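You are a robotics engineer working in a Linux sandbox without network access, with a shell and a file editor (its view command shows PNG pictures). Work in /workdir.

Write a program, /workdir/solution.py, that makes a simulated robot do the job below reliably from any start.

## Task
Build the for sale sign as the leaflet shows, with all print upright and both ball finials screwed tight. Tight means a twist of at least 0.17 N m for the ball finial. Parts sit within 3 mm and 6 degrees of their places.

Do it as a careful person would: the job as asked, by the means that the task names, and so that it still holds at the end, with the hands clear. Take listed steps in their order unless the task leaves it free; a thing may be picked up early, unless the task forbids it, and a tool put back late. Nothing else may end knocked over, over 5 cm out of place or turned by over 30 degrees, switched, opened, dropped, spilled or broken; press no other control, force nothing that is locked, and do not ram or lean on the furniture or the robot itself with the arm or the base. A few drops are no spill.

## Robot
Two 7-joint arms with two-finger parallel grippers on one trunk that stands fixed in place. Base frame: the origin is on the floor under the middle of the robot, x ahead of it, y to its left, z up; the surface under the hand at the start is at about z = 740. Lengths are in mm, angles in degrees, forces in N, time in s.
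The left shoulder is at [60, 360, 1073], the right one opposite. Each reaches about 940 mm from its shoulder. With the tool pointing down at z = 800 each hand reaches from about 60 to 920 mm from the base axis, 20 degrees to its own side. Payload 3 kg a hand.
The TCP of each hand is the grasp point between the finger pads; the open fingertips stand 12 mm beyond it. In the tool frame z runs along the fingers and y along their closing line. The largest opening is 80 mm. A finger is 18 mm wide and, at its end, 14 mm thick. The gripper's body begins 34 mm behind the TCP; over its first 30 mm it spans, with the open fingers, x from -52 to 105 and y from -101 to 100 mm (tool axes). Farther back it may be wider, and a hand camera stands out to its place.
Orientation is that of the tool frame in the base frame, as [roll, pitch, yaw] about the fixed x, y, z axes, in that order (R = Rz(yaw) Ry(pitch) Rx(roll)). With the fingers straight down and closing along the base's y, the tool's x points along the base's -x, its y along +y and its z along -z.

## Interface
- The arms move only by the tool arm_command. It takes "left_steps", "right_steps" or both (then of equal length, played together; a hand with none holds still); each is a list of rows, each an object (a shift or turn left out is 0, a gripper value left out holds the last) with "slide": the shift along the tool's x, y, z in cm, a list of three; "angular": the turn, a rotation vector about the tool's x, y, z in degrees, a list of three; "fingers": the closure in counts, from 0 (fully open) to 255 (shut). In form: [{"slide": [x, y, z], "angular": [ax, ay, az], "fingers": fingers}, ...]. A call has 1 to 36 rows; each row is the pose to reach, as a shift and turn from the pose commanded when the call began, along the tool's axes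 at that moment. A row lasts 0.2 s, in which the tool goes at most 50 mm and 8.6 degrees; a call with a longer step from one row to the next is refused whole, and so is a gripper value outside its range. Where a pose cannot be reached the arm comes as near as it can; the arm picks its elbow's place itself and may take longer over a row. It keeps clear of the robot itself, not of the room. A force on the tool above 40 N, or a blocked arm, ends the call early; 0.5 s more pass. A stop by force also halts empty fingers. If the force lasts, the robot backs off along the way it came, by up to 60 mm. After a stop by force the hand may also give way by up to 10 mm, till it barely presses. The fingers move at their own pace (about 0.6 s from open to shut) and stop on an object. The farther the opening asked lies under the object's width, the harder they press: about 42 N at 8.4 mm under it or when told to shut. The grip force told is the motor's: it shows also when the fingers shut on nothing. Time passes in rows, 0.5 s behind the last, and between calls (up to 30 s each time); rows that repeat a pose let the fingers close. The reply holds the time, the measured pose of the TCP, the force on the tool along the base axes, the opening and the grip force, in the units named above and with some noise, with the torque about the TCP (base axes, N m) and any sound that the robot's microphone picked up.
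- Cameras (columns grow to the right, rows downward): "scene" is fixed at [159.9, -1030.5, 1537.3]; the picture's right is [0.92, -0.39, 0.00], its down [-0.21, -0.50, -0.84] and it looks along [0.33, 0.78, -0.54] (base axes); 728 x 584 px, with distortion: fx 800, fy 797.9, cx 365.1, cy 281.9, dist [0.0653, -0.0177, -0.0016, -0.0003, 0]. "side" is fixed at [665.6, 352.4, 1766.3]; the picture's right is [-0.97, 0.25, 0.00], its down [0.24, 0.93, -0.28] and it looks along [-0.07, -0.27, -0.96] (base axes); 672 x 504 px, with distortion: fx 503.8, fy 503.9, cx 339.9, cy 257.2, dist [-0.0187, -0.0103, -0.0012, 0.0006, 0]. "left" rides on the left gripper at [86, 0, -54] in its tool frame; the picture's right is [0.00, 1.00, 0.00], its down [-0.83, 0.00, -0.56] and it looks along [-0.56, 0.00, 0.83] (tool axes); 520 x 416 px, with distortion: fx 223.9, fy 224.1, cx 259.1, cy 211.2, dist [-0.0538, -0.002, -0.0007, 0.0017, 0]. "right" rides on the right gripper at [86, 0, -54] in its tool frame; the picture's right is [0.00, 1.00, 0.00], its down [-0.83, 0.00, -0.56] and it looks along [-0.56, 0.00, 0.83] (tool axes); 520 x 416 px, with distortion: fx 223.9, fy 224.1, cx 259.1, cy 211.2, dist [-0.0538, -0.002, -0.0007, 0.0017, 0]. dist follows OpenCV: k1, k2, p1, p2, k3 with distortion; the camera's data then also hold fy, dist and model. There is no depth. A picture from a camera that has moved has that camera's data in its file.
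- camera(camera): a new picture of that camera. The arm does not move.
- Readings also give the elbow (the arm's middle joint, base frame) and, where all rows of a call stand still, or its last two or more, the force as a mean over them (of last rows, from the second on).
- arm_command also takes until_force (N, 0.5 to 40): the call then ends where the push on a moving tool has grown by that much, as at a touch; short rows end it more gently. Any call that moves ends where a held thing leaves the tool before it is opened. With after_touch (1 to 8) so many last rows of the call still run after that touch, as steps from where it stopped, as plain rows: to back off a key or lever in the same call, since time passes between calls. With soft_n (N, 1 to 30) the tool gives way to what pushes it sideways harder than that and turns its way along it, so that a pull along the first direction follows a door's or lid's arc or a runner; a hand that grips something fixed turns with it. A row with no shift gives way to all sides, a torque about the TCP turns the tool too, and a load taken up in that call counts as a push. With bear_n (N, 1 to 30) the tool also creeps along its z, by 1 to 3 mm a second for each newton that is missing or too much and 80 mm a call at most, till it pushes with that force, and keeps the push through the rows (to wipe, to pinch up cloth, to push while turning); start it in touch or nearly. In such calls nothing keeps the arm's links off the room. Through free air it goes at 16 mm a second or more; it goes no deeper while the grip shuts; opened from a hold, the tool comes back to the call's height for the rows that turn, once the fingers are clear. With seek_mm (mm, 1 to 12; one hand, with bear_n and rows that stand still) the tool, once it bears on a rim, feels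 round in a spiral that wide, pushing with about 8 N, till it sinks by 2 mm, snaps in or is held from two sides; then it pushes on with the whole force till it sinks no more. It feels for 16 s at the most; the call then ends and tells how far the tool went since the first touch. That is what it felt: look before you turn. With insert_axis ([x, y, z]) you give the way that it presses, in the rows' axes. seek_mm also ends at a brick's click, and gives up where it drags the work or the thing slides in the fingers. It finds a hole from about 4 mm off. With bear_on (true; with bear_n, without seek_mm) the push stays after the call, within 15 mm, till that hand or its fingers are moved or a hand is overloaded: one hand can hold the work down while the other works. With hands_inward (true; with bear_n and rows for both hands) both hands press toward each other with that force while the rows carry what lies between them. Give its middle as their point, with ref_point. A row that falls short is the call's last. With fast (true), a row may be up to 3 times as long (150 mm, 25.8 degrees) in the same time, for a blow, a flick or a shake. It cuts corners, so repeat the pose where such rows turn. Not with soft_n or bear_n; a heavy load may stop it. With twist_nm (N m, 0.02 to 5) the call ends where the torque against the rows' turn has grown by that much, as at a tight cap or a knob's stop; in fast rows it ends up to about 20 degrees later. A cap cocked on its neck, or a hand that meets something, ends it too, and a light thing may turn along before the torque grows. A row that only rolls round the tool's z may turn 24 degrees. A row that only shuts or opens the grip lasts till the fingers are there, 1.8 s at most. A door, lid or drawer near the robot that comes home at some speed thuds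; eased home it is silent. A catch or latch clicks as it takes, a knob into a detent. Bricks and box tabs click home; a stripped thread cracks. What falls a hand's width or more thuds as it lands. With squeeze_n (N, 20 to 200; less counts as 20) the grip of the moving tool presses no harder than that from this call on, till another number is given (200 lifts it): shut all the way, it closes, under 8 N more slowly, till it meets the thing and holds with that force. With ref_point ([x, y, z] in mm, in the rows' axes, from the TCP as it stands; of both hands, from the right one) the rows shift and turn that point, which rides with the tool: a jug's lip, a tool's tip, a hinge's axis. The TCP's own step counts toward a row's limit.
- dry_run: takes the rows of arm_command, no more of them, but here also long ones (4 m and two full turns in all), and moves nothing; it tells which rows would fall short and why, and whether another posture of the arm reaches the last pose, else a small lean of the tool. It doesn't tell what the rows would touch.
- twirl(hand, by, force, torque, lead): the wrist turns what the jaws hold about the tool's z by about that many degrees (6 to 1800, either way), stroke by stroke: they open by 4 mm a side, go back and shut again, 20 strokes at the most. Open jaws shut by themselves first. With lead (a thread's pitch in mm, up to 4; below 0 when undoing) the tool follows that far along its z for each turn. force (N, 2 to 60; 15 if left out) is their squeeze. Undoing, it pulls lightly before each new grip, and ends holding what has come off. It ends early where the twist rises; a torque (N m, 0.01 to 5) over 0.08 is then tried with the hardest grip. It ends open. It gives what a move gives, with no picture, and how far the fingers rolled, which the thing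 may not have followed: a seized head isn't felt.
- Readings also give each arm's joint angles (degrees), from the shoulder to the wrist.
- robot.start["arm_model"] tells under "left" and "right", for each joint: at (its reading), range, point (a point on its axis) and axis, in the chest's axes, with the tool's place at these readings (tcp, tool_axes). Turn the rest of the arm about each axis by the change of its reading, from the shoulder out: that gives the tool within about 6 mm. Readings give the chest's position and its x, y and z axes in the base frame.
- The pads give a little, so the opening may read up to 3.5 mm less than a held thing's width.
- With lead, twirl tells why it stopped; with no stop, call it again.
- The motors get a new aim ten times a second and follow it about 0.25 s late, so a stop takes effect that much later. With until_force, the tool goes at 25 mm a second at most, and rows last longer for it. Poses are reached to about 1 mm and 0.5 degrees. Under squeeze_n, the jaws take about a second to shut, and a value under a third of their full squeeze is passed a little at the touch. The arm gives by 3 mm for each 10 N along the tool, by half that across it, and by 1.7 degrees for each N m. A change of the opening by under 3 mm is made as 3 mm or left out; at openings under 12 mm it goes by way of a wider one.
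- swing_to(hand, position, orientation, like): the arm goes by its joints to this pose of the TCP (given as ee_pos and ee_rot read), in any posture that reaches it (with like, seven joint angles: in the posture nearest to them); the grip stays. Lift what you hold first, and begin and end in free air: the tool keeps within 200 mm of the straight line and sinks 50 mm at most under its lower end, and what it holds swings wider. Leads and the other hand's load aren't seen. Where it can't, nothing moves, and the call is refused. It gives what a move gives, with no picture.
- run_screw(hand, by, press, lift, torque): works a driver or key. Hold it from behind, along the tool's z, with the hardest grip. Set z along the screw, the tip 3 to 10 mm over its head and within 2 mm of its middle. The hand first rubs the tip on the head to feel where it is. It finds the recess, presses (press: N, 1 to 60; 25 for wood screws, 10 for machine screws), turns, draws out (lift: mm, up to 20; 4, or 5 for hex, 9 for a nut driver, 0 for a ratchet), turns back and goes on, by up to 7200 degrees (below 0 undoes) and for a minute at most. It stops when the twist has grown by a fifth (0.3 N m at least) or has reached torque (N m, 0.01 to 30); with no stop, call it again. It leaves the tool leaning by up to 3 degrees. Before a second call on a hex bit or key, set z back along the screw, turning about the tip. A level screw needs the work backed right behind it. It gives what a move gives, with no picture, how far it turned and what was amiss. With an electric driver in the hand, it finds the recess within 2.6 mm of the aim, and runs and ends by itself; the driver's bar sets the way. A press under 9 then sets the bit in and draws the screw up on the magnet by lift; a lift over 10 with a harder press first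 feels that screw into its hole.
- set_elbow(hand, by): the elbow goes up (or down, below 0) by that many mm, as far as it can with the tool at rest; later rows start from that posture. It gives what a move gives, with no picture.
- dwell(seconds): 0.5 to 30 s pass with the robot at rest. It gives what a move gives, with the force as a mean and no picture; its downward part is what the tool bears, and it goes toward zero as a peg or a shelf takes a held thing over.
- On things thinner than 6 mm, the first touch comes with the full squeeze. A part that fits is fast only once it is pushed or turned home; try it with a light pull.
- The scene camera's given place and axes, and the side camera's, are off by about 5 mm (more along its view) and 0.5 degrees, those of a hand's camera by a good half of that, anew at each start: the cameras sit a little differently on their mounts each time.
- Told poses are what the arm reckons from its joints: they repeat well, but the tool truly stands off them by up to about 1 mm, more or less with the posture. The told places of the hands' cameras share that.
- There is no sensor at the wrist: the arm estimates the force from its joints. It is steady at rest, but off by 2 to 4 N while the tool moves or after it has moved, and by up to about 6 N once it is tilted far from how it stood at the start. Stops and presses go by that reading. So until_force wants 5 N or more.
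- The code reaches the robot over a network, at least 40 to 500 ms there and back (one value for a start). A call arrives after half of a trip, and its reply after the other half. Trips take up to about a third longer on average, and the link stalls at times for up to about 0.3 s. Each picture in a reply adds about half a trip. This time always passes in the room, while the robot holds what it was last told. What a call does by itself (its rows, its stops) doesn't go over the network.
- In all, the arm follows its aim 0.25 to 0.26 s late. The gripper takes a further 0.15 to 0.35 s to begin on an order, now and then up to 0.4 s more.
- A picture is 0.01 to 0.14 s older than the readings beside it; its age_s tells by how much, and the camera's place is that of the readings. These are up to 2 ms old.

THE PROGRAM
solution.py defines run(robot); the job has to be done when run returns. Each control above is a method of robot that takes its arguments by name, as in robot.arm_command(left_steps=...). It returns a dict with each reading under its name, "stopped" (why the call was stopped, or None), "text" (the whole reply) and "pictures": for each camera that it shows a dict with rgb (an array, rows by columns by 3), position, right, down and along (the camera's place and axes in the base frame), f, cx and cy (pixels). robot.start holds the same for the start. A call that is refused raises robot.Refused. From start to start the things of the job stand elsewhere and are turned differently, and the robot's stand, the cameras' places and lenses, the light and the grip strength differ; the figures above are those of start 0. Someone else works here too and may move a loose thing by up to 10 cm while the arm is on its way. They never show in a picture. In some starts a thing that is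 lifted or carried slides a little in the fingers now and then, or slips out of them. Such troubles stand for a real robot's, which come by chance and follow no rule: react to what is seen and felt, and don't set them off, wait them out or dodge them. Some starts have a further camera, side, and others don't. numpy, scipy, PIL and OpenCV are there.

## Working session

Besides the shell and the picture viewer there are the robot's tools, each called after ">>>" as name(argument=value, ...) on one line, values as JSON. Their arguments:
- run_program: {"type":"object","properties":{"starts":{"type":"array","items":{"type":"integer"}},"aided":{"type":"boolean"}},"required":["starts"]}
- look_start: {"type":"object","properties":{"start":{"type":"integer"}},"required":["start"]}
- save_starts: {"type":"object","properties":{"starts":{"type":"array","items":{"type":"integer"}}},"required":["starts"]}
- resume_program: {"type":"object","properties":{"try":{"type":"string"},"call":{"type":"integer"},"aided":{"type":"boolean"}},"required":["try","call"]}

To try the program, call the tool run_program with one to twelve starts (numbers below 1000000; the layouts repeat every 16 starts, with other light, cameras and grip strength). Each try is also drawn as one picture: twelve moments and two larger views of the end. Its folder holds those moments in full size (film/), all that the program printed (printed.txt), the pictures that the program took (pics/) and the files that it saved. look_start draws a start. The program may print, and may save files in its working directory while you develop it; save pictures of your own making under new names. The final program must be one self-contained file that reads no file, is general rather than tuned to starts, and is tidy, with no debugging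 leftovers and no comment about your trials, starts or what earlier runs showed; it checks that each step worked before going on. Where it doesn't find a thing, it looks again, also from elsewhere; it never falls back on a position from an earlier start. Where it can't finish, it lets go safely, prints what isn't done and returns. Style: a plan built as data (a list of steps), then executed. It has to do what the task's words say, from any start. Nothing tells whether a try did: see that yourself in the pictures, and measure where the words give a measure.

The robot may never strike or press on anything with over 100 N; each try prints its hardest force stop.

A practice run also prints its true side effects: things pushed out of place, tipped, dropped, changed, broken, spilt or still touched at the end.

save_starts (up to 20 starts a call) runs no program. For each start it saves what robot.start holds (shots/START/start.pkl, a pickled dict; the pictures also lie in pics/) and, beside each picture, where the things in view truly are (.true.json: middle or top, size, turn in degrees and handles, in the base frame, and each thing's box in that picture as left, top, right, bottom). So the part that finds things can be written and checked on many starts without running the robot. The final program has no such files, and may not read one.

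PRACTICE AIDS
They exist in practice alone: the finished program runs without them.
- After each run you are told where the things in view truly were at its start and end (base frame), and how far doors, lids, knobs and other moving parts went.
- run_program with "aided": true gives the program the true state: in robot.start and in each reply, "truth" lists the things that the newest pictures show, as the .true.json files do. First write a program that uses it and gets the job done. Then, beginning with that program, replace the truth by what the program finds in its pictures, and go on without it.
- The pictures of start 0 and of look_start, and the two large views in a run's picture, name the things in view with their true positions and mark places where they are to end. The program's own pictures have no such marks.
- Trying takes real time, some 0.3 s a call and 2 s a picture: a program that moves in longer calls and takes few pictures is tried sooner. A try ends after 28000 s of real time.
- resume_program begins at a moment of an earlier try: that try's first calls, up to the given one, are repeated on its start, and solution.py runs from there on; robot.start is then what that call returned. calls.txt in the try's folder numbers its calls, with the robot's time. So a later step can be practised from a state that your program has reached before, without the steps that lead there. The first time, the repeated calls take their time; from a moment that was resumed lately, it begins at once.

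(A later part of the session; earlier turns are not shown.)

```bash
cd /workdir && cat src/h_builder.py | tail -n +341; cat src/g_arm.py
```

```text
        self.planner.shunned.pop()
        width, self.hold, taker.width = self.hold.width, choice._replace(cost=0.0), choice.width
        giver.grip(min(width + 14, 80))
        giver.go(giver.aim @ pose((0, 0, -60)), until_force=14)
        giver.go(giver.aim @ pose((0, 0, 60 - STAND_OFF)), 20)
        taker.follow([taker.aim])

    def above(self, place, height):
        """The tool's pose at which the held part is at some height over a place of the sign."""
        return moved(self.scene.base.pose @ place, height * UP) @ self.hold.grip

    def headroom(self, place, step):
        """How far above its place the hand has to let go of the held part."""
        site = Site((self.scene.base.pose @ place)[None], np.zeros(1), step.slide)
        for _, reach in self.planner.with_grips(self.held, [self.hold], site, -1.5):
            return (reach.tool - self.above(place, 0))[2, 3]
        raise Hitch(f"the hand cannot take the {step.part} to its seat")

    def enter(self, place, step, watchers):
        """Gets the foot of the held part into the mouth of its seat; tells whether that worked."""
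        arm, part = self.holding(), self.held

        def inside():
            foot = carry(inv(self.scene.base.pose @ place) @ part.pose, frame(*part.kind.size[:2], 0))
            log('   poke',nudge[:2,3],round(yaw_of(nudge),1),'foot',foot.mean(0)-(0,0,step.depth),round(foot[:,2].max()-step.depth,1))  #DEV
            return foot[:, 2].max() < step.depth - 1.6
        for nudge in nudges(part.kind):
            self.headroom(place, step)
            arm.land(self.above(place @ nudge, step.depth + 2.5))
            arm.lift(-7.5, 1.2, until_force=5)
            self.holding()
            if step.feel and not inside():
                arm.seek()
            self.gauge(watchers, True)
            if inside():
                return True
            arm.lift(7, 4)
        return False

    def sink(self, place, step):
        """Lowers the held part from the mouth as far as the hand can follow; tells whether that worked."""
        arm, height = self.holding(), self.headroom(place, step)
        end = self.above(place, height)[2, 3]
        for nudge in nudges(self.held.kind)[1:9]:
            if arm.at[2, 3] < end + 12 or arm.lift(end + 8 - arm.at[2, 3], until_force=7):
                arm.lift(end - arm.at[2, 3] - 3 * (height < 0.1), 2, until_force=6)
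            left = arm.at[2, 3] - end
            log('   sink','left',round(left,1),'height',round(height,1))  #DEV
            if left < 2.2:
                return True
            if step.feel:
                arm.seek()
            else:
                arm.go(self.above(place @ nudge, height + left + 1.5), 1.5, until_force=10)
        return False

    def insert(self, reach, step):
        """Puts the held part into its seat and lets go of it."""
        part, arm, place = self.held, self.holding(), inv(self.scene.base.pose) @ reach.part
        watchers = self.present(reach, step.depth + 14)
        self.gauge(watchers, True)
        self.headroom(place, step)
        arm.ease_to(self.above(place, step.depth + 7))
        self.gauge(watchers, True)
        if not (self.enter(place, step, watchers) and self.sink(place, step)):
            self.planner.shunned.append(reach.tool)
            raise Trouble(f"the {part.name} does not go in")
        self.let_go()
        part.pose = self.scene.base.pose @ place
        views = [self.look(watcher) for watcher in watchers]
        self.scene.align(views, part.boxes())
        self.rise(watchers[0])
        if not self.confirm(part, place, views):
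            self.lose(part)
            raise Trouble(f"the {part.name} does not sit in its seat")
        part.fitted, part.steps = True, (step,)

    def fetch(self, part, choice, end):
        """Slides a lying round part nearer."""
        arm, reach = self.use(choice.side), choice.reach
        log('FETCH',part.name)  #DEV
        self.travel(arm, reach)
        arm.go(reach.hover, opening=50)
        arm.ease_to(moved(reach.tool, 20 * UP))
        if arm.go(reach.tool, 3, until_force=8):
            arm.grip(0)
            arm.go(end, 6, until_force=10)
            arm.grip(50)
        arm.lift(30, 10)
        rough = moved(part.pose, (end - reach.tool)[:3, 3])
        if not self.measure(part, rough):
            part.pose = rough
            self.lose(part)
            raise Trouble(f"the {part.name} has rolled away")

    # ---- making room

    def clear(self, part):
        """Brings an awkward part nearer or to the open table, if it can be got at now; tells whether it did."""
        planner = self.planner
        at, keep_free = (planner.base.pose, NO_BOXES) if self.site is None else (self.site, planner.sweep(self.site))
        bearable = AWKWARD if self.site is None and planner.spare("post") else 3 * AWKWARD
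        starts = [start for start in planner.choices(part, [site_of(part)]) if start.reach.cost < bearable]
        ways = list(planner.relays(part, starts, *planner.outlook(part, at), keep_free, 2 * REGRIP_COST)) if starts else []
        if ways:
            start, move = min(ways, key=lambda way: way[0].cost + way[1].cost)
            self.take(part, start)
            self.set_down(move.reach)
            self.awkward.remove(part)
            return True
        pull = planner.fetch(part)
        if pull and pull[0].cost < 30:
            self.fetch(part, *pull)
            return True
        return False

    def haul(self):
        """Slides the base to its site by the two rods."""
        base, arms, hauls = self.scene.base, list(self.arms.values()), self.planner.hauls(self.site)
        if not hauls:
            self.site = None
            return
        log('HAUL')  #DEV
        for arm in arms:
            self.park(arm)
        for arm in arms:
            self.travel(arm, hauls[arm.side])
        grips = [inv(base.pose) @ hauls[arm.side].tool for arm in arms]
        if not self.scene.align([self.look(arm) for arm in arms], base.boxes()):
            raise Trouble("the base is not where it was")
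        start, shares = base.pose, np.linspace(0, 1, 37)[1:]
        together(arms, [[between(arm.aim, hauls[arm.side].hover, share) for share in shares[3::4]] for arm in arms], 40)
        if together(arms, [[between(arm.aim, start @ grip, share) for share in shares[2::3]] for arm, grip in zip(arms, grips)]):
            for arm in arms:
                arm.grip(0)
        if all(arm.pinches(8) for arm in arms):
            together(arms, [[between(start, self.site, share) @ grip for share in shares] for grip in grips])
            at = between(*(arm.at @ inv(grip) for arm, grip in zip(arms, grips)), 0.5)
            shift_along(self.scene.things, base, flat(*at[:2, 3], TABLE, yaw_of(at)))
        for arm in arms:
            arm.grip(40)
        together(arms, [[moved(arm.aim, 150 * share * UP) for share in shares[3::4]] for arm in arms])
        if not self.scene.follow(base, self.circle(points_of(base.kind, base.pose), 380, *self.planner.sign())):
            raise Trouble("the base is not where it was slid")
        if np.less(apart(base.pose, self.site), (10, 4)).all():
            self.site = None

    def review(self):
        """Notes which loose parts lie in the base's way or will be hemmed in."""
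        planner = self.planner
        self.awkward = planner.hemmed_in(planner.base.pose if self.site is None else self.site)
        if self.site is not None:
            self.awkward += [part for part in planner.loose() if part not in self.awkward
                             and clearance(part.boxes()[None], planner.sweep(self.site), 20.0)[0] < 15]
        log('AWKWARD',[p.name for p in self.awkward])  #DEV

    def make_room(self, step):
        """Does one thing that makes room for the steps to come, if any is due; tells whether it did."""
        if self.held:
            if self.held.name == step.part and self.site is None:
                return False
            self.put_away()
            return True
        self.awkward = [part for part in self.awkward if not part.fitted and (part.name != step.part or self.site is not None)]
        if any(self.clear(part) for part in list(self.awkward)):
            return True
        if self.site is not None:
            self.haul()
            return True
        return False

    def put_away(self):
        move = self.planner.put_away(self.held, self.hold)
        if not move:
            raise Lost(f"there is no place for the {self.held.name}")
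        self.set_down(move.reach)

    # ---- the steps of the plan

    def fit(self, step):
        """Takes a part one stage nearer to its seat."""
        planner, seat = self.planner, self.planner.seat(step)
        if not self.held:
            routes = [(part, choice) for part in planner.spare(step.part) if (choice := planner.route(part, seat))]
            if routes:
                return self.take(*min(routes, key=lambda route: route[1].cost))
            for part in planner.spare(step.part):
                if pull := planner.fetch(part):
                    return self.fetch(part, *pull)
            self.lose(planner.spare(step.part)[0])
            raise Trouble(f"no arm has a way to bring the {step.part}")
        self.holding()
        move = planner.onward(self.held, self.hold, seat)
        log('MOVE',move and (move.goal,round(move.cost),round(np.degrees(np.arccos(-move.reach.tool[2,2].clip(-1,1)))),move.taker and (move.taker.grip[:3,3],move.taker.grip[:3,2],move.taker.width)))  #DEV
        if not move:
            self.put_away()
        elif move.goal == "seat":
            self.insert(move.reach, step)
        elif move.goal == "hand":
            self.hand_over(move.reach, move.taker)
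        else:
            self.set_down(move.reach)

    def screw(self, step):
        """Turns a finial down its rod till it is tight."""
        part = next(thing for thing in self.scene.things if PLAN[PLAN.index(step) - 1] in thing.steps)
        side, reach = self.planner.upright_reach(part, part.pose, 14)
        arm, tight = self.use(side), False
        self.travel(arm, reach)
        arm.go(reach.hover, opening=45)
        arm.ease_to(reach.tool)
        for _ in range(6):
            reply = self.robot.twirl(hand=side, by=1800, force=20, torque=TIGHT, lead=THREAD)
            arm.note(reply)
            tight = "rose to the torque" in reply["text"]
            if tight or (reach.tool - arm.at)[2, 3] > 14:
                break
        log('   screwed',tight,(arm.at-reach.tool)[:3,3])  #DEV
        arm.grip(45)
        arm.lift(45, 10)
        set_on = part.pose
        if not (tight and self.confirm(part, pose(step.seat), [])):
            part.pose = set_on
            raise Trouble(f"the {part.name} is not tight")
        part.steps += (step,)

    def inspect(self):
        """Looks the finished sign over; a part that has not stayed in its seat is to be fitted anew."""
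        base = self.scene.base
        views = self.circle(carry(base.pose, frame(300, 100, 60)), 330, *self.planner.sign())
        views = [view for view in views if self.scene.anchor(view, base.boxes())]
        for part in self.scene.parts():
            if not self.confirm(part, inv(base.pose) @ part.pose, views):
                self.lose(part)
        if self.lost:
            raise Trouble("a part has not stayed in its seat")

    def advance(self, step):
        if step is None:
            self.inspect()
        elif isinstance(step, Screw):
            self.screw(step)
        elif not self.make_room(step):
            self.fit(step)

    def recover(self):
        """Gets the hands out of the work after a surprise, and learns anew how things stand."""
        for _ in range(3):
            try:
                arm = self.holding()
                if arm and not arm.width:
                    self.lose(self.held)
                for arm in sorted(self.arms.values(), key=lambda arm: bool(arm.width)):
                    self.park(arm)
                self.take_stock()
                return self.review()
            except Trouble as trouble:
                log('TROUBLE again',trouble)  #DEV
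        raise Lost("the table cannot be looked over")

    def build(self):
        """Works through the plan, and last of all looks the sign over."""
        self.survey()
        site = Siting(self.planner).best()
        self.site = None if site is self.scene.base.pose else site
        log('SITE',(site-self.scene.base.pose)[:2,3],wrapped(yaw_of(site)-yaw_of(self.scene.base.pose)))  #DEV
        self.review()
        moves, troubles, reason = Counter(), Counter(), "a step makes no headway"
        while True:
            step = next(iter(pending(self.scene.things)), None)
            moves[step] += 1
            try:
                self.advance(step)
                if step is None:
                    return
            except Hitch as hitch:
                log('HITCH',hitch)  #DEV
                reason = hitch
            except Trouble as trouble:
                log('TROUBLE',trouble)  #DEV
                reason = trouble
                troubles[step] += 1
                self.recover()
            if troubles[step] > MOST_TROUBLES or moves[step] > MOST_MOVES:
                raise Lost(str(reason))

    def finish(self):
        """Lays down what is still held and takes the hands away."""
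        for _ in range(4):
            with contextlib.suppress(Trouble, Lost):
                if self.held and self.holding().width:
                    self.put_away()
        for arm in self.arms.values():
            with contextlib.suppress(Trouble):
                self.park(arm)


def run(robot):
    robot = Spy(robot)  #DEV
    builder = Builder(robot)
    robot.builder = builder  #DEV
    try:
        builder.build()
    except (Trouble, Lost) as reason:
        left = [f"{type(step).__name__.lower()} {step.part}" for step in pending(builder.scene.things)]
        print(f"Stopped: {reason}. Not done: {', '.join(left) or 'the last check'}.")
    builder.finish()


# ---------------------------------------------------------------- the arms

def counts(opening):
    return int(round(255 * (1 - opening / 80)))


def line(start, end, step=40.0):
    """Poses from start to end, no more than step apart."""
    length, angle = apart(start, end)
    rows = int(max(length / step, angle / min(8, step))) + 1
    return [between(start, end, row / rows) for row in range(1, rows + 1)]


class Arm:
    """One arm with its last readings. `aim` is the pose that it was told to hold."""

    def __init__(self, robot, side):
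        self.robot, self.side, self.chain = robot, side, Chain(robot.start, side)
        self.width = None       # of the part in its fingers
        self.note(robot.start)

    def note(self, reply, path=None):
        """Takes in the reply to a move along a path; tells whether the hand got to its end."""
        rot = Rotation.from_euler("xyz", reply[self.side + "_ee_rot"], degrees=True)
        self.at, self.stopped = pose(reply[self.side + "_ee_pos"], rot.as_matrix()), reply["stopped"]
        self.joints, self.opening = np.array(reply[self.side + "_joint angles"]), reply[self.side + "_opening"]
        arrived = bool(path) and not self.stopped and max(apart(path[-1], self.at)) < 4
        if path and "on the row's line" in reply["text"]:
            passed = np.array([at for a, b in zip([self.aim] + path, path) for at in [a] + line(a, b, 0.2)])
            self.aim = passed[np.linalg.norm(passed[:, :3, 3] - self.at[:3, 3], axis=1).argmin()]
        else:
            self.aim = path[-1] if arrived else self.at
        if self.width and ("left the tool" in reply["text"] or not self.pinches(self.width)):
            self.width = None
            raise Trouble(f"the part has slipped out of the {self.side} hand")
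        return arrived

    def pinches(self, width):
        return max(width - 3.6, 1.5) < self.opening < width + 2

    def rows(self, path, opening=None):
        fingers = {} if opening is None else {"fingers": counts(opening)}
        return [{"slide": (step[:3, 3] / 10).tolist(), "angular": rotvec(step[:3, :3]).tolist(), **fingers}
                for step in inv(self.aim) @ np.array(path)]

    def follow(self, path, opening=None, **options):
        """Moves along the poses; tells whether it got to the last."""
        return all(self.note(self.robot.arm_command(**{self.side + "_steps": self.rows(piece, opening)}, **options), piece)
                   for piece in (path[first:first + 36] for first in range(0, len(path), 36)))

    def go(self, target, step=40.0, **options):
        return self.follow(line(self.aim, target, step), **options)

    def lift(self, height, step=40.0, **options):
        return self.go(moved(self.aim, height * UP), step, **options)

    def ease_to(self, target):
        """Goes to a pose among the things, gently enough to stop at a touch."""
        if not self.go(target, until_force=14):
            raise Trouble(f"the {self.side} hand is stopped on its way")

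    def land(self, target, run_up=6.0):
        """Comes down on a pose exactly, allowing for what the arm stands off its aim on such a way."""
        aim = target
        for _ in range(3):
            above = moved(aim, run_up * UP)
            if not self.follow(line(self.aim, above, 5) + line(above, aim, 2), until_force=8):
                return
            error = target @ inv(self.at)
            if np.linalg.norm((target - self.at)[:2, 3]) < 0.3 and apart(target, self.at)[1] < 0.2:
                return
            aim = error @ aim

    def seek(self):
        """Feels round for a hole under the held part."""
        rows = self.rows([self.aim] * 2)
        self.note(self.robot.arm_command(**{self.side + "_steps": rows}, bear_n=8, seek_mm=2.5,
                                         insert_axis=(-self.aim[2, :3]).tolist()))

    def grip(self, opening):
        self.width = None
        self.follow([self.aim], opening)

    def swing(self, target, joints=None, splits=2):
        """Goes to a pose high above the table by the joints, if need be in several stages."""
        joints = self.chain.solve(target[None])[0][0] if joints is None else joints
        angles = Rotation.from_matrix(target[:3, :3]).as_euler("xyz", degrees=True)
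        try:
            return self.note(self.robot.swing_to(hand=self.side, position=target[:3, 3].tolist(),
                                                 orientation=angles.tolist(), like=joints.tolist()), [target])
        except self.robot.Refused:
            half = (self.joints + joints) / 2
            stage = self.chain.frames(half)[3]
            stage[2, 3] = max(stage[2, 3], TRANSIT)
            return splits > 0 and self.swing(stage, half, splits - 1) and self.swing(target, joints, splits - 1)

    def draw_back(self):
        """Goes straight toward its own side for a stretch; tells whether it got anywhere."""
        start, way = self.at, (np.array(self.own(420, 400, 0)) - self.at[:3, 3]) * (1, 1, 0)
        self.go(moved(self.aim, unit(way) * min(np.linalg.norm(way), 220)))
        return apart(start, self.at)[0] > 20

    def hand(self):
        return self.at @ hand_boxes(self.opening)

    def boxes(self):
        return np.concatenate([self.hand(), link_boxes(self.chain, self.joints)])

    def own(self, x, y, z):
        """A place on this arm's side of the table."""
        return x, y * np.sign(self.chain.shoulder[1]), z


def together(arms, paths, opening=None, **options):
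    """Moves both arms at once along paths of equal length; tells whether they got to the ends."""
    reply = arms[0].robot.arm_command(**{arm.side + "_steps": arm.rows(path, opening) for arm, path in zip(arms, paths)}, **options)
    return all([arm.note(reply, path) for arm, path in zip(arms, paths)])
```

```bash
cd /workdir && head -290 src/d_planner.py
```

```text
# ---------------------------------------------------------------- choosing grips and ways

TRANSIT = 1100.0        # height of the TCP while an arm swings
MEETING = (480.0, 0.0, 1150.0)      # where one hand gives a part to the other
STAND_OFF = 130.0       # from how far a hand comes straight at a part that the other holds
FINGER_ROOM = 5.0       # the least by which the fingers open wider than the part
REGRIP_COST = 25.0
AWKWARD = 20.0          # a pick that costs more is made early, while there is room for it
LOOSE = ("rail", "holder", "pack", "finial")

Grips = namedtuple("Grips", "tools width cost bearing zone")
Site = namedtuple("Site", "poses costs slide")
# Reach: an arm swings to its perch in the posture `joints`, and goes on straight over `hover` to `tool`.
Reach = namedtuple("Reach", "cost part tool hover perch joints")
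Choice = namedtuple("Choice", "cost side grip width reach")
# Move: where a held part goes next: to its "seat", to the "table", or to the other "hand", the taker.
Move = namedtuple("Move", "cost goal reach taker", defaults=[None])


def some(grips, index):
    return Grips(*(values[index] for values in grips))


def grip_spots(low, high, size):
    """Places for the TCP along one side of a face; in some the fingertips end just short of the far side."""
    middle = (low + high) / 2
    if high - low < 10:
        return middle + np.array([0, 3.5, -3.5, 12.6 - size / 2, size / 2 - 12.6])
    inset = np.array([d for d in (-5, -2, 1, 5, 10) if d < (high - low) / 2])
    offset = np.array([d for d in (-60, -40, -20, -10, 0, 10, 20, 40, 60) if abs(d) < (high - low) / 2 - 12 or d == 0])
    return np.concatenate([low + inset, high - inset, middle + offset])


@functools.lru_cache(None)
def grips_of(kind):
    """All ways to pinch a kind of thing, as tool poses in its frame."""
    pad = np.array(list(itertools.product(np.linspace(-8, 8, 9), [0], np.linspace(-6, 11, 10))))
    found = []
    for k in [k for k in range(kind.round, 3) if kind.size[k] < 70]:
        low, high = bounds(kind.boxes[0])
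        closing = np.eye(3)[k]
        low[k] = high[k] = (low[k] + high[k]) / 2
        if kind.round:
            low[:2], high[:2] = -3 * (1 - closing[:2]), 3 * (1 - closing[:2])
        if k < 2:
            high[2] = kind.neck
        spots = np.array(list(itertools.product(*([low[i]] if i == k else grip_spots(low[i], high[i], kind.size[i])
                                                  for i in range(3)))))
        zones = np.digitize((spots - (low + high) / 2) / kind.size, (-0.21, 0.21)) @ (1, 3, 9)
        most = np.prod(np.minimum(np.delete(high - low, k) / 19, 1))
        for bearing, (angle, flip) in enumerate(itertools.product(np.arange(0, 360, 7.5), (1, -1)), 100 * k):
            way = spun(closing * angle) @ np.roll(closing, 1)
            tools = pose(spots, np.c_[np.cross(flip * closing, way), flip * closing, way])
            touch = pad @ tools[0, :3, :3].T + spots[:, None]
            hold = np.minimum(((touch > low - 1e-6) & (touch < high + 1e-6)).all(2).mean(1) / most, 1)
            cost = 8 * (1 - hold) ** 2 + np.linalg.norm(spots[:, :2], axis=1) / 25 + 4 * (k == 2)
            found += [(tools[i], kind.size[k], cost[i], bearing, zones[i]) for i in np.nonzero(hold > 0.33)[0]]
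    grips = Grips(*map(np.array, zip(*found)))
    return some(grips, clearance(grips.tools[:, None] @ HAND, kind.boxes) > 1)


def shortlist(groups, cost, each):
    """Indices of the cheapest few in each group."""
    order = np.lexsort((cost, groups))
    order = order[np.isfinite(cost[order])]
    return order[np.arange(len(order)) - np.searchsorted(groups[order], groups[order]) < each]


def cheapest(ways):
    return min(filter(None, ways), key=lambda way: way.cost, default=None)


def unlike(choices, count):
    """The cheapest choices, leaving out those that are much like a cheaper one."""
    kept = []
    for choice in sorted(choices, key=lambda choice: choice.cost):
        if len(kept) < count and not any(other.side == choice.side and alike(other.grip, choice.grip) for other in kept):
            kept.append(choice)
    return kept


def site_at(kind, at, slide=0.0):
    return Site(at @ kind.turns, np.zeros(len(kind.turns)), slide)


def site_of(part):
    """Where a part is to be picked. A board in the rack has play and may be leaned a little."""
    site = site_at(part.kind, part.pose)
    if part.name not in ("strip", "panel", "plate") or not part.holder:
        return site
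    leans = np.array([0, -2.5, 2.5, -5, 5])
    poses = (site.poses[:, None] @ pose(rot=turn("x", leans))).reshape(-1, 4, 4)
    return site._replace(poses=poses, costs=np.tile(abs(leans) ** 2 / 2 + abs(leans), len(site.poses)))


def askew(part):
    """Wide grips on a lying round part, with a site at which it counts as turned a little."""
    grips, about = grips_of(part.kind), pose(part.middle())
    lying = part.kind.round and abs(part.pose[2, 2]) < 0.5
    grips = some(grips, (grips.width == part.kind.size[1]) & lying)
    poses = about @ pose(rot=turn("z", np.array([-35, -20, 0, 20, 35]))) @ inv(about) @ part.pose
    return grips._replace(width=np.full(len(grips.width), 45.0)), Site(poses, np.array([4, 1, 0, 1, 4]), 0.0)


def other_side(side):
    return "left" if side == "right" else "right"


def room_between(giver, takers):
    """The gap between a hand on a part and each of the hands that might come for it, also while they part."""
    grips, widths = np.array([taker.grip for taker in takers]), np.array([taker.width for taker in takers])
    gaps = np.where(grips[:, :3, 2] @ giver.grip[:3, 2] < 0.4, 12.0, 0.0)
    for coming, going in ((0, 0), (25, 0), (0, 25), (55, 0), (0, 55)):
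        live = np.nonzero(gaps > 2)[0]
        hands = (grips[live] @ pose((0, 0, -coming)))[:, None] @ hand_boxes(widths[live] + 14)
        held = giver.grip @ pose((0, 0, -going)) @ hand_boxes(giver.width + 14)
        gaps[live] = np.minimum(gaps[live], clearance(hands, held, 12.0))
    return gaps


def crowding(gaps):
    return np.where(gaps > 2, (12 - gaps) ** 2 / 20, np.inf)


class Planner:
    """Chooses arm, grip and way for each part, among the things as they are known."""

    def __init__(self, chains, things, clutter=NO_BOXES, shunned=()):
        self.chains, self.things, self.clutter = chains, things, clutter
        self.shunned = list(shunned)        # tool poses at which something has failed
        self.base = next(thing for thing in things if thing.name == "base")

    def obstacles(self, *but):
        known = [thing.boxes() for thing in self.things if thing.pose is not None and thing not in but]
        return np.concatenate([TABLE_TOP[None], self.clutter, *known])

    def sign(self):
        return [thing for thing in self.things if thing.fitted]

    def sky(self):
        """A height above all the work."""
        tops = [bounds(thing.boxes())[1][0, 2] for thing in self.sign() if thing.pose is not None]
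        return 12 + max(tops, default=TABLE)

    def seat(self, step):
        return site_at(KINDS[step.part], self.base.pose @ pose(step.seat), step.slide)

    def spare(self, name):
        return [thing for thing in self.things if thing.name == name and not thing.fitted]

    # ---- one hand at one site

    def hand_room(self, part, grips, site, least=0.4):
        """For each grip and each pose of the site: the cost for the hand, and the lowest tool pose it may take."""
        tools = site.poses @ grips.tools[:, None]
        cost = np.full(tools.shape[:2], np.inf)
        g, s = np.nonzero((abs(tools[..., 2, 1]) < (0.14 if part.kind.round else 1)) & (tools[..., 2, 2] < -0.42))
        obstacles = self.obstacles(part)
        for lift in np.linspace(0, site.slide, 9 if site.slide else 1):
            raised = moved(tools[g, s], (0, 0, lift))
            gap = clearance(raised[:, None] @ hand_boxes(grips.width[g] + FINGER_ROOM), obstacles, 5.0)
            free = gap > (least if lift == site.slide else 0.4)
            tilt = np.degrees(np.arccos(-raised[free, 2, 2].clip(-1, 1)))
            slid = 12 * (lift / site.slide) ** 2 if site.slide else 0
            cost[g[free], s[free]] = site.costs[s[free]] + (tilt / 35) ** 2 + (5 - gap[free]) ** 2 / 6 + slid
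            tools[g[free], s[free]] = raised[free]
            g, s = g[~free], s[~free]
        return cost + 10 * sum(alike(tools, failed) for failed in self.shunned), tools

    def stretch(self, side, tools):
        slack = self.chains[side].slack(tools)
        return np.where(slack > 3, np.maximum(0, 30 - slack) ** 2 / 100, np.inf)

    def perches(self, side, hovers):
        """Poses high above the hover poses, drawn in as far as the arm's reach needs."""
        chain = self.chains[side]
        perches = hovers.copy()
        perches[:, 2, 3] = np.maximum(TRANSIT, hovers[:, 2, 3] + 50)
        inward = unit((chain.shoulder - perches[:, :3, 3]) * (1, 1, 0))
        perches[:, :3, 3] += inward * np.clip(25 - chain.slack(perches), 0, 70)[:, None]
        return perches

    def arm_room(self, side, tools, ways, obstacles):
        """The strain of an arm that comes to the tool poses by ways (from near to far), and its posture at the farthest."""
        chain = self.chains[side]
        joints, strain = chain.solve(tools)
        gap = link_clearance(chain, joints, obstacles)
        strain += np.where(gap > 6, (30 - gap) ** 2 / 50, np.inf)
        for farther in ways:
            ok = np.isfinite(strain)
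            there, more = chain.solve(farther[ok], joints[ok])
            more[(abs(there - joints[ok]).max(1, initial=0) > 50) | (link_clearance(chain, there, obstacles) < 6)] = np.inf
            joints[ok], strain[ok] = there, np.maximum(strain[ok], more)
        return strain, joints

    def from_above(self, side, tools, hovers, obstacles):
        """The strain of an arm that comes down from its perch over the hover to the tool pose, with perch and posture."""
        perches = self.perches(side, hovers)
        strain, joints = self.arm_room(side, tools, (hovers, perches), obstacles)
        return strain, perches, joints

    def reaches(self, side, part, grips, site, cost, tools):
        """The best way for one arm to the site with each grip (None where it has none)."""
        cost = cost + self.stretch(side, tools)
        g, s = np.nonzero(np.isfinite(cost))
        low = tools[g, s]
        held = low @ inv(grips.tools[g])
        foot = np.minimum(bounds(held @ part.kind.boxes[0])[0][:, 2], bounds(low[:, None] @ hand_boxes(0))[0][..., 2].min(1))
        hovers = pose(np.outer(np.maximum(self.sky() - foot, 20), UP)) @ low
        strain, perches, joints = self.from_above(side, low, hovers, self.obstacles(part))
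        total = cost[g, s] + strain
        best = [None] * len(cost)
        for i in np.argsort(-total):
            if np.isfinite(total[i]):
                best[g[i]] = Reach(total[i], site.poses[s[i]], low[i], hovers[i], perches[i], joints[i])
        return best

    def ways(self, side, part, grips, site, least=0.4):
        return self.reaches(side, part, grips, site, *self.hand_room(part, grips, site, least))

    def choices(self, part, sites, grips=None, varied=False):
        """Promising grips with which an arm reaches all of the sites, each with its way to the first."""
        grips = grips or grips_of(part.kind)
        rooms = [self.hand_room(part, grips, site) for site in sites]
        found = []
        for side in self.chains:
            guess = grips.cost + sum((cost + self.stretch(side, tools)).min(1) for cost, tools in rooms)
            index = shortlist(27 * grips.bearing + grips.zone, guess, 1) if varied else shortlist(grips.bearing, guess, 3)
            ways = [self.reaches(side, part, some(grips, index), site, cost[index], tools[index])
                    for site, (cost, tools) in zip(sites, rooms)]
            found += [Choice(grips.cost[i] + sum(way.cost for way in row), side, grips.tools[i], grips.width[i], row[0])
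                      for i, row in zip(index, zip(*ways)) if all(row)]
        return found

    def with_grips(self, part, choices, site, least=0.4):
        """Each of the choices whose grip also serves at another site, with its way there."""
        for side in self.chains:
            own = [choice for choice in choices if choice.side == side]
            if own:
                grips = Grips(np.array([choice.grip for choice in own]), np.array([choice.width for choice in own]), 0, 0, 0)
                yield from ((choice, way) for choice, way in zip(own, self.ways(side, part, grips, site, least)) if way)

    def ease(self, part):
        """The cost of the easiest way to take a part."""
        return min((choice.reach.cost for choice in self.choices(part, [site_of(part)])), default=np.inf)

    def fetch(self, part):
        """A wide grip on a lying round part, and the pose to which it slides the part nearer; or None."""
        grips, site = askew(part)
        found = []
        for choice, length in itertools.product(self.choices(part, [site], grips), (50, 25)):
            shift = length * unit((self.chains[choice.side].shoulder - part.middle()) * (1, 1, 0)) + UP
            end = moved(choice.reach.tool, shift)
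            load = np.concatenate([end @ hand_boxes(50), moved(part.boxes(), shift)])
            if clearance(load[None], self.obstacles(part)[1:])[0] > 3:
                found.append((choice._replace(cost=choice.cost + 100 / length), end))
        return min(found, key=lambda way: way[0].cost, default=None)

    # ---- changing the grip

    def open_sites(self, part, rests, keep_free=NO_BOXES):
        """Sites on the bare table where a part may be set down, resting in one of some ways."""
        kind = part.kind
        obstacles = np.concatenate([self.obstacles(part)[1:], keep_free])
        spots = np.array(list(itertools.product(range(400, 761, 30), range(-450, 451, 30), [TABLE])))
        room = clearance(pose(spots)[:, None] @ block((2, 2, 100)), obstacles, kind.size.max() / 2 + 80)
        for y in (0, np.clip(part.pose[1, 3], -300, 300)):
            spot = spots[(room - np.linalg.norm(spots[:, :2] - (540, y), axis=1) / 5).argmax()]
            room[np.linalg.norm(spots - spot, axis=1) < 100] = -np.inf
            for rest in rests:
                for yaw in np.arange(0, 360 if rest[2, 2] < 0.9 else 360 / len(kind.turns), 45):
                    at = kind.resting(turn("z", yaw) @ rest, *spot[:2])
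                    if clearance((at @ kind.boxes)[None], obstacles, 25.0)[0] > 20:
                        yield site_at(kind, at)

    def relays(self, part, starts, later, goal, keep_free=NO_BOXES, detour=np.inf):
        """Starts with moves to the table from which a second grip, among the things as they will be, leads to the goal.

        detour: the cost of a place from which no single grip does.
        """
        twin = later.things[self.things.index(part)]
        ends = later.choices(twin, [goal])
        rests = [np.eye(3)] * part.kind.stands + [turn("y", 90)] * part.kind.round
        for site in self.open_sites(part, rests, keep_free):
            rest = min((end.cost + way.cost for end, way in later.with_grips(twin, ends, site)), default=detour)
            if rest < np.inf:
                for start, way in self.with_grips(part, starts, site):
                    yield start, Move(REGRIP_COST + way.cost + rest, "table", way)
```

```bash
cd /workdir && tail -n +291 src/d_planner.py; cat dev/hook.py
```

```text
    def meeting(self, part, giver, taker):
        """The move by which one hand brings a part to where the other takes it; or None."""
        middles = pose(MEETING, Rotation.random(1500, random_state=0).as_matrix()) @ inv(part.kind.centre)
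        gives, takes = middles @ giver.grip, middles @ taker.grip
        away = np.sign(self.chains[taker.side].shoulder[1])
        cost = sum(4 * np.maximum(tools[:, 2, 2], 0) ** 2 + 3 * sense * tools[:, 1, 2] + 2 - tools[:, 0, 2]
                   for tools, sense in ((gives, -away), (takes, away))) + 6
        index = np.argsort(cost)[:90]
        cost, postures, balls = cost[index] / 3, [], []
        for side, tools in ((giver.side, gives[index]), (taker.side, takes[index])):
            strain, joints = self.arm_room(side, tools, [tools @ pose((0, 0, -STAND_OFF))], self.obstacles(part))
            near = self.chains[side].solve(tools, joints)[0]
            cost += strain
            postures.append((near, joints))
            balls.append(link_balls(self.chains[side], near))
        (one, radii), (other, _) = balls
        cost[(np.linalg.norm(one[:, :, None] - other[:, None], axis=-1) - radii[:, None] - radii).min((1, 2)) < 40] = np.inf
        cost += 10 * sum(alike(gives[index], failed) for failed in self.shunned)
        best = cost.argmin()
        if cost[best] == np.inf:
            return None
        at, give, take = (poses[index[best]] for poses in (middles, gives, takes))
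        back = take @ pose((0, 0, -STAND_OFF))
        taker = taker._replace(reach=Reach(0.0, at, take, back, back, postures[1][1][best]))
        return Move(REGRIP_COST + cost[best] + taker.cost, "hand", Reach(0.0, at, give, give, give, postures[0][0][best]), taker)

    def handovers(self, part, starts, goal):
        """Starts with moves to the other hand, from which the goal is reached in as few handovers as can be."""
        turns, grips = part.kind.turns[::3 if part.kind.round else 2], grips_of(part.kind)
        ends = [end._replace(grip=spin @ end.grip) for end in self.choices(part, [goal], varied=True) for spin in turns]
        spare = [i for i in shortlist(27 * grips.bearing + grips.zone, grips.cost, 1) if grips.bearing[i] % 100 // 2 % 3 == 0]
        for _ in range(3):
            pairs = []
            for start in unlike(starts, 50):
                takers = [end for end in ends if end.side != start.side]
                extra = crowding(room_between(start, takers)) if takers else []
                pairs += [(start, taker) for taker in
                          unlike([end._replace(cost=end.cost + more) for end, more in zip(takers, extra) if more < np.inf], 3)]
            pairs.sort(key=lambda pair: pair[0].cost + pair[1].cost)
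            found = list(itertools.islice(((start, move) for start, taker in pairs[:60]
                                           if (move := self.meeting(part, start, taker))), 6))
            if found or not ends:
                return found
            feeders = []
            for side in self.chains:
                mids = [Choice(grips.cost[i], other_side(side), grips.tools[i], grips.width[i], None) for i in spare]
                rest = np.min([np.full(len(mids), np.inf)] + [end.cost + crowding(room_between(end, mids))
                                                              for end in unlike([e for e in ends if e.side == side], 12)], 0)
                feeders += [mid._replace(cost=mid.cost + REGRIP_COST + more) for mid, more in zip(mids, rest) if more < np.inf]
            ends = feeders
        return []

    def regrips(self, part, starts, goal):
        found = list(self.relays(part, starts, self, goal))
        return found if found and part.name == "finial" else found + self.handovers(part, starts, goal)

    # ---- whole ways

    def route(self, part, goal):
        """The best grip with which to take a part that has to go to a goal; or None."""
        found = self.choices(part, [site_of(part), goal])
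        if not found or cheapest(found).cost > REGRIP_COST + 10:
            starts = self.choices(part, [site_of(part)], varied=True)
            found += [start._replace(cost=start.cost + move.cost) for start, move in self.regrips(part, starts, goal)]
        return cheapest(found)

    def onward(self, part, held, goal):
        """The next move for a part that an arm holds; or None."""
        found = [Move(way.cost, "seat", way) for _, way in self.with_grips(part, [held], goal, -1.5)]
        if not found or found[0].cost > REGRIP_COST + 25:
            found += [move for _, move in self.regrips(part, [held], goal)]
        return cheapest(found)

    def put_away(self, part, held):
        """A move that lays a held part on the table in any way; or None."""
        rests = [turn("x", 90), turn("x", -90), turn("y", 90), turn("y", -90), np.eye(3), turn("x", 180)]
        return cheapest(Move(way.cost + (site.poses[0] @ part.kind.centre)[2, 3] - TABLE, "table", way)
                        for site in self.open_sites(part, rests) for _, way in self.with_grips(part, [held], site, -1.5))

    def upright_reach(self, part, at, height):
        """Side and way for a hand that comes straight down on a part, with room to turn round its axis."""
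        tools = at @ pose((0, 0, height), pointing(np.arange(0, 360, 15.0)))
        found = []
        for side, chain in self.chains.items():
            hovers = moved(tools, (0, 0, 45))
            strain, perches, joints = self.from_above(side, tools, hovers, self.obstacles(part))
            cost = strain + self.stretch(side, tools) + ((joints[:, 6] - (chain.low[6] + chain.high[6]) / 2) / 60) ** 2
            i = cost.argmin()
            found.append((side, Reach(cost[i], at, tools[i], hovers[i], perches[i], joints[i])))
        return min(found, key=lambda way: way[1].cost)

    # ---- places to look from

    def lookouts(self, side, points, distance, dip, blinds, busy=NO_BOXES, facing=None):
        """Ways for a hand to places from which its camera sees some points, the best first; each well apart from the others.

        It should look from about a distance and dip, and if asked along a line. blinds hide the view. busy: the other arm.
        """
        grid = itertools.product(range(0, 360, 15), (-25, -12, 0, 12, 25), range(0, 360, 45), (0.85, 1.0, 1.25, 1.55))
        yaw, steeper, roll, farther = np.array(list(grid), float).T
        sights = pointing(yaw, 90 - dip - steeper)
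        eyes = points.mean(0) - sights[..., 2] * distance * farther[:, None]
        rots = sights @ turn("z", roll) @ turn("y", 25)
        tools = pose(eyes - rots @ LENS, rots)
        cost = self.stretch(side, tools) + (steeper / 15) ** 2 + 6 * abs(farther - 0.95) + 2 * (1 + rots[:, 2, 2]) ** 2
        if facing is not None:
            cost += (np.degrees(np.arccos(abs(sights[..., 2] @ facing).clip(0, 1))) / 28) ** 2
        live = np.nonzero((cost < 20) & (rots[:, 2, 2] < 0.3))[0]
        hovers = tools.copy()
        hovers[:, 2, 3] = np.maximum(tools[:, 2, 3], TRANSIT - 50)
        obstacles = np.concatenate([self.obstacles(), busy])
        for part in (0.0, 0.35, 0.7, 1.0):
            on_the_way = tools[live] + part * (self.perches(side, hovers[live]) - tools[live])
            live = live[clearance(on_the_way[:, None] @ hand_boxes(80), obstacles, 30.0) > 28]
        unseen = hidden(eyes[live, None], points, blinds).mean(1)
        cost[live] += np.where(unseen < 0.65, 12 * unseen, np.inf)
        live = live[shortlist(yaw[live], cost[live], 25)]
        strain, perches, joints = self.from_above(side, tools[live], hovers[live], obstacles)
        cost = cost[live] + strain + 10 * sum(alike(tools[live], failed) for failed in self.shunned)
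        while cost.min(initial=np.inf) < 40:
            i = cost.argmin()
            yield Reach(cost[i], None, tools[live[i]], hovers[live[i]], perches[i], joints[i])
            cost[sights[live, :, 2] @ sights[live[i], :, 2] > np.cos(np.radians(40))] = np.inf

    # ---- looking ahead

    def ahead(self, at, count, left=None):
        """The table as it will be with the base at this pose, once the first steps of the plan are done."""
        later = Planner(self.chains, [copy.copy(thing) for thing in self.things], self.clutter, self.shunned)
        shift_along(later.things, later.base, at)
        for step in pending(self.things):
            if isinstance(step, Fit) and PLAN.index(step) < count:
                part = next(twin for thing, twin in zip(self.things, later.things)
                            if twin.name == step.part and not twin.fitted and thing is not left)
                part.pose, part.fitted, part.steps = at @ pose(step.seat), True, (step,)
        return later

    def sweep(self, goal):
        return np.array([between(self.base.pose, goal, part) for part in np.linspace(0, 1, 7)]) @ self.base.kind.boxes[0]

    def outlook(self, part, at):
        """The table as it will be when a part has its turn, with the base at this pose, and the part's seat."""
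        step = [step for step in pending(self.things) if isinstance(step, Fit) and step.part == part.name][-1]
        later = self.ahead(at, PLAN.index(step), part)
        return later, later.seat(step)

    def loose(self):
        return [thing for thing in self.things if thing.name in LOOSE and not thing.fitted and thing.pose is not None]

    def hemmed_in(self, at):
        """The loose parts that will be hard to get at when their turn comes, with the base at this pose."""
        laters = [(part, self.outlook(part, at)[0]) for part in self.loose()]
        return [part for part, later in laters if later.ease(later.things[self.things.index(part)]) > AWKWARD]

    def hauls(self, goal):
        """Ways for both hands, each on a rod, to slide the base to a pose; or None."""
        path = np.array([between(self.base.pose, goal, part) for part in np.linspace(0, 1, 4)])
        yaws, leans = np.array(list(itertools.product(range(0, 360, 15), (0, -20, -40, 20)))).T
        obstacles, pairs = self.obstacles(*self.sign()), []
        for rods in (RODS, RODS[::-1]):
            found = []
            for (side, chain), x in zip(self.chains.items(), rods):
                tools = path[:, None] @ pose((x, 40, 160), pointing(yaws, leans))
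                hovers = moved(tools[0], (0, 0, 60))
                cost, perches, joints = self.from_above(side, tools[0], hovers, obstacles)
                hands, postures = tools[:, :, None] @ hand_boxes(40), [joints]
                for tool, hand in zip(tools, hands):
                    now, strain = chain.solve(tool, postures[-1])
                    blocked = (clearance(hand, obstacles) < 5) | (abs(now - postures[-1]).max(1) > 50)
                    cost = np.where(blocked, np.inf, np.maximum(cost, strain + self.stretch(side, tool)))
                    postures.append(now)
                found.append([(Reach(cost[i] + abs(leans[i]) / 40, goal, tools[0, i], hovers[i], perches[i], joints[i]),
                               hands[0, i], link_balls(chain, np.array(postures)[:, i]))
                              for i in np.argsort(cost)[:30] if cost[i] < 15])
            pairs += itertools.product(*found)
        for (left, hand, (a, radii)), (right, other, (b, _)) in sorted(pairs, key=lambda pair: pair[0][0].cost + pair[1][0].cost):
            links = np.linalg.norm(a[:, :, None] - b[:, None], axis=-1) - radii[:, None] - radii
            if links.min() > 50 and clearance(hand[None], other, 50.0)[0] > 40:
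                return dict(zip(self.chains, (left, right)))
        return None


class Siting:
    """Finds the nearest place for the base at which the arms reach every seat."""

    def __init__(self, planner):
        self.planner = planner
        self.loose = planner.loose()
        fixed = [thing for thing in planner.things if thing not in self.loose]
        self.fixed = Planner(planner.chains, fixed, planner.clutter).obstacles(*planner.sign())[1:]
        self.bare = planner.ahead(planner.base.pose, 0)
        for thing, twin in zip(planner.things, self.bare.things):
            twin.pose = twin.pose if thing in fixed else None
        self.tries = {count: self.worth_trying(count) for count, step in enumerate(PLAN) if isinstance(step, Fit)}
        self.tests = [functools.partial(self.seating, count) for count in range(len(PLAN))]
        for part in self.loose:
            if self.bare.ease(part) > AWKWARD:
                self.tests.append(functools.partial(self.taking, part, self.worth_taking(part)))

    def worth_trying(self, count):
        """Arms and grips for a step; the cost of each includes that of getting the part into the grip."""
        step, now = PLAN[count], self.planner
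        later = now.ahead(now.base.pose, count)
        part = later.spare(step.part)[0]
        sign, grips = Planner(now.chains, later.sign()), grips_of(part.kind)
        index = shortlist(grips.bearing, grips.cost + sign.hand_room(part, grips, sign.seat(step))[0].min(1), 1)
        price = 12.0 if part.holder and step.part != "strip" else 0.0
        regripped = [Choice(grips.cost[i] + price, side, grips.tools[i], grips.width[i], None)
                     for side in now.chains for i in index]
        direct = later.choices(part, [site_of(part)]) if price else []
        return [[choice._replace(cost=choice.cost - choice.reach.cost) for choice in direct], regripped]

    def worth_taking(self, part):
        """Choices and sites with which a loose part could be taken if the base and the posts were gone."""
        free = self.bare.ahead(moved(self.bare.base.pose, (0, 0, -500)), 2)
        return [(free.choices(part, [site], grips), site, price)
                for grips, site, price in ((grips_of(part.kind), site_of(part), 0.0), (*askew(part), 5.0))]

    def taking(self, part, tries, at):
        """The cost of taking a hemmed-in part before or after the posts are up."""
        laters = [self.bare.ahead(at, count) for count in (0, 2)]
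        return min([100.0] + [price + way.cost for later in laters for choices, site, price in tries
                              for _, way in later.with_grips(part, choices, site)])

    def seating(self, count, at):
        """The cost of a step of the plan."""
        step, later = PLAN[count], self.bare.ahead(at, count)
        if isinstance(step, Screw):
            return 2 * later.upright_reach(None, at @ pose(step.seat), 21)[1].cost
        part, cost = later.spare(step.part)[0], np.inf
        for choices in self.tries[count]:
            if choices and cost > 8 + cheapest(choices).cost:
                cost = min([cost] + [choice.cost + way.cost for choice, way in later.with_grips(part, choices, later.seat(step))])
        return cost

    def burden(self, at, limit):
        """How awkward the job is with the base at a pose; inf from the limit on."""
        total = 0.0
        for index, test in enumerate(self.tests):
            total += max(0.0, test(at) - 8)
            if total >= limit:
                self.tests.insert(0, self.tests.pop(index))
                return np.inf
        return total

    def best(self):
        """The pose for the base."""
        start = self.planner.base.pose
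        best, least = start, min(self.burden(start, 200.0), 200.0)
        moves = np.array(list(itertools.product(range(-240, 61, 30), range(-180, 181, 30), range(-90, 91, 15))), float)
        parts = np.linspace(0, 1, 7)[1:, None, None] * moves
        shifts = start[:3, 3] + parts * (1, 1, 0)
        paths = pose(shifts, turn("z", parts[..., 2]) @ start[:3, :3]).swapaxes(0, 1)
        sweeps = paths @ self.planner.base.kind.boxes[0]
        price = 35 + np.hypot(moves[:, 0], moves[:, 1]) / 15 + abs(moves[:, 2]) / 6
        for part in self.loose:
            price += 10 * (clearance(sweeps, part.boxes(), 20.0) < 15)
        price[clearance(sweeps, self.fixed, 15.0) < 12] = np.inf
        for index in np.argsort(price)[:500]:
            if price[index] >= least:
                break
            cost = price[index] + self.burden(paths[index, -1], least - price[index])
            if cost < least and self.planner.hauls(paths[index, -1]):
                best, least = paths[index, -1], cost
        return best




# ================= dev hook
import pickle as _pk, time as _tm
np.set_printoptions(suppress=True,linewidth=220,precision=1)
_LOG=open('log.txt','w')
def log(*a): print(*a,file=_LOG,flush=True)
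NAMES={'sign base':'base','phone strip':'strip','for sale panel':'panel','open house plate':'plate','green feature tile':'green tile','teal feature tile':'teal tile','orange feature tile':'orange tile','grooved post':'post','top rail':'rail','card holder':'holder','business card pack':'pack','desk pen':'pen','ball finial':'finial','slotted panel holder':'rack','post holder':'stand'}
_SAID={}
def compare(b,arm,blinds):
    s=b.robot;out=[]
    s.pic.update(belief=[(t.name,t.pose,t.fitted,t is b.held) for t in b.scene.things],mounts=dict(b.scene.mounts),grip=b.hold and b.hold.grip,blinds=blinds,tone=b.tones[arm.side],tools={k:a.at for k,a in b.arms.items()},steps=[t.steps and PLAN.index(t.steps[0]) for t in b.scene.things]);_pk.dump(s.pic,s.f);s.f.flush()
    for t in s.truth or []:
        mine=[m for m in b.scene.named(NAMES.get(t['name'])) if m.pose is not None]
        if not mine: continue
        c=np.array(t['centre']);m=min(mine,key=lambda m:np.linalg.norm(m.middle()-c));d=c-m.middle()
        if m.name=='base': d[2]=0
        dt=t['tilt']-np.degrees(np.arccos(m.pose[2,2].clip(-1,1)))
        dy=0 if m.kind.round else (t['yaw']-yaw_of(m.pose)+90)%180-90
        if m is b.held: out.append(f'HELD {m.name} tool{d@arm.at[:3,:3]} dz {d[2]:.1f} dtilt {dt:.0f} dyaw {dy:.1f}')
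        elif np.linalg.norm(np.r_[d,dt/2,dy/2]-_SAID.get(id(m),0))>2.3:
            _SAID[id(m)]=np.r_[d,dt/2,dy/2];out.append(f'TRUE {m.name} {d} dtilt {dt:.0f} dyaw {dy:.0f}')
    log(f'  #{s.n} camera {arm.side}',*out)
class Spy:
    def __init__(s,robot): s.r=robot;s.start=robot.start;s.Refused=robot.Refused;s.n=0;s.last=robot.start;s.f=open('pics.pkl','wb')
    def __getattr__(s,name):
        def call(**kw):
            try: r=getattr(s.r,name)(**kw)
            except s.Refused as e: log('  REFUSED',name,str(e)[:300]);raise
            s.n+=1
            if name=='camera':
                c=dict(r['pictures'][kw['camera']]);c.update(side=kw['camera'],n=s.n,truth=r.get('truth'),last={k:v for k,v in s.last.items() if k.startswith(('left_','right_','time'))})
                s.truth=r.get('truth');s.pic=c;return r
            if name=='dry_run': return r
            s.last=r
            skip=('left_','right_','chest','time','left joints','right joints','stops so far','truth')
            txt=' | '.join(l[:200] for l in r['text'].split('\n') if l and not l.startswith(skip)).replace("the force on the tool changed by as much as was asked; the commanded pose now lies on the row's line, as far along as the tool got",'TOUCH')
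            for side in [kw['hand']] if 'hand' in kw else [k[:-6] for k in kw if k.endswith('_steps')] or ['left','right']:
                opt={k:v for k,v in kw.items() if k not in('hand','position','orientation','like','insert_axis') and not k.endswith('_steps')}
                st=kw.get(side+'_steps',[])
                if st and 'fingers' in st[-1]: opt['f']=round(80-st[-1]['fingers']/255*80)
                log(f'  #{s.n} {r["time"]:.0f}s {name[:5]} {side[0]} n{len(st)}',r[side+'_ee_pos'],'F',r[side+'_wrist_force'],'o',r[side+'_opening'],opt or '',txt)
            return r
        return call
```

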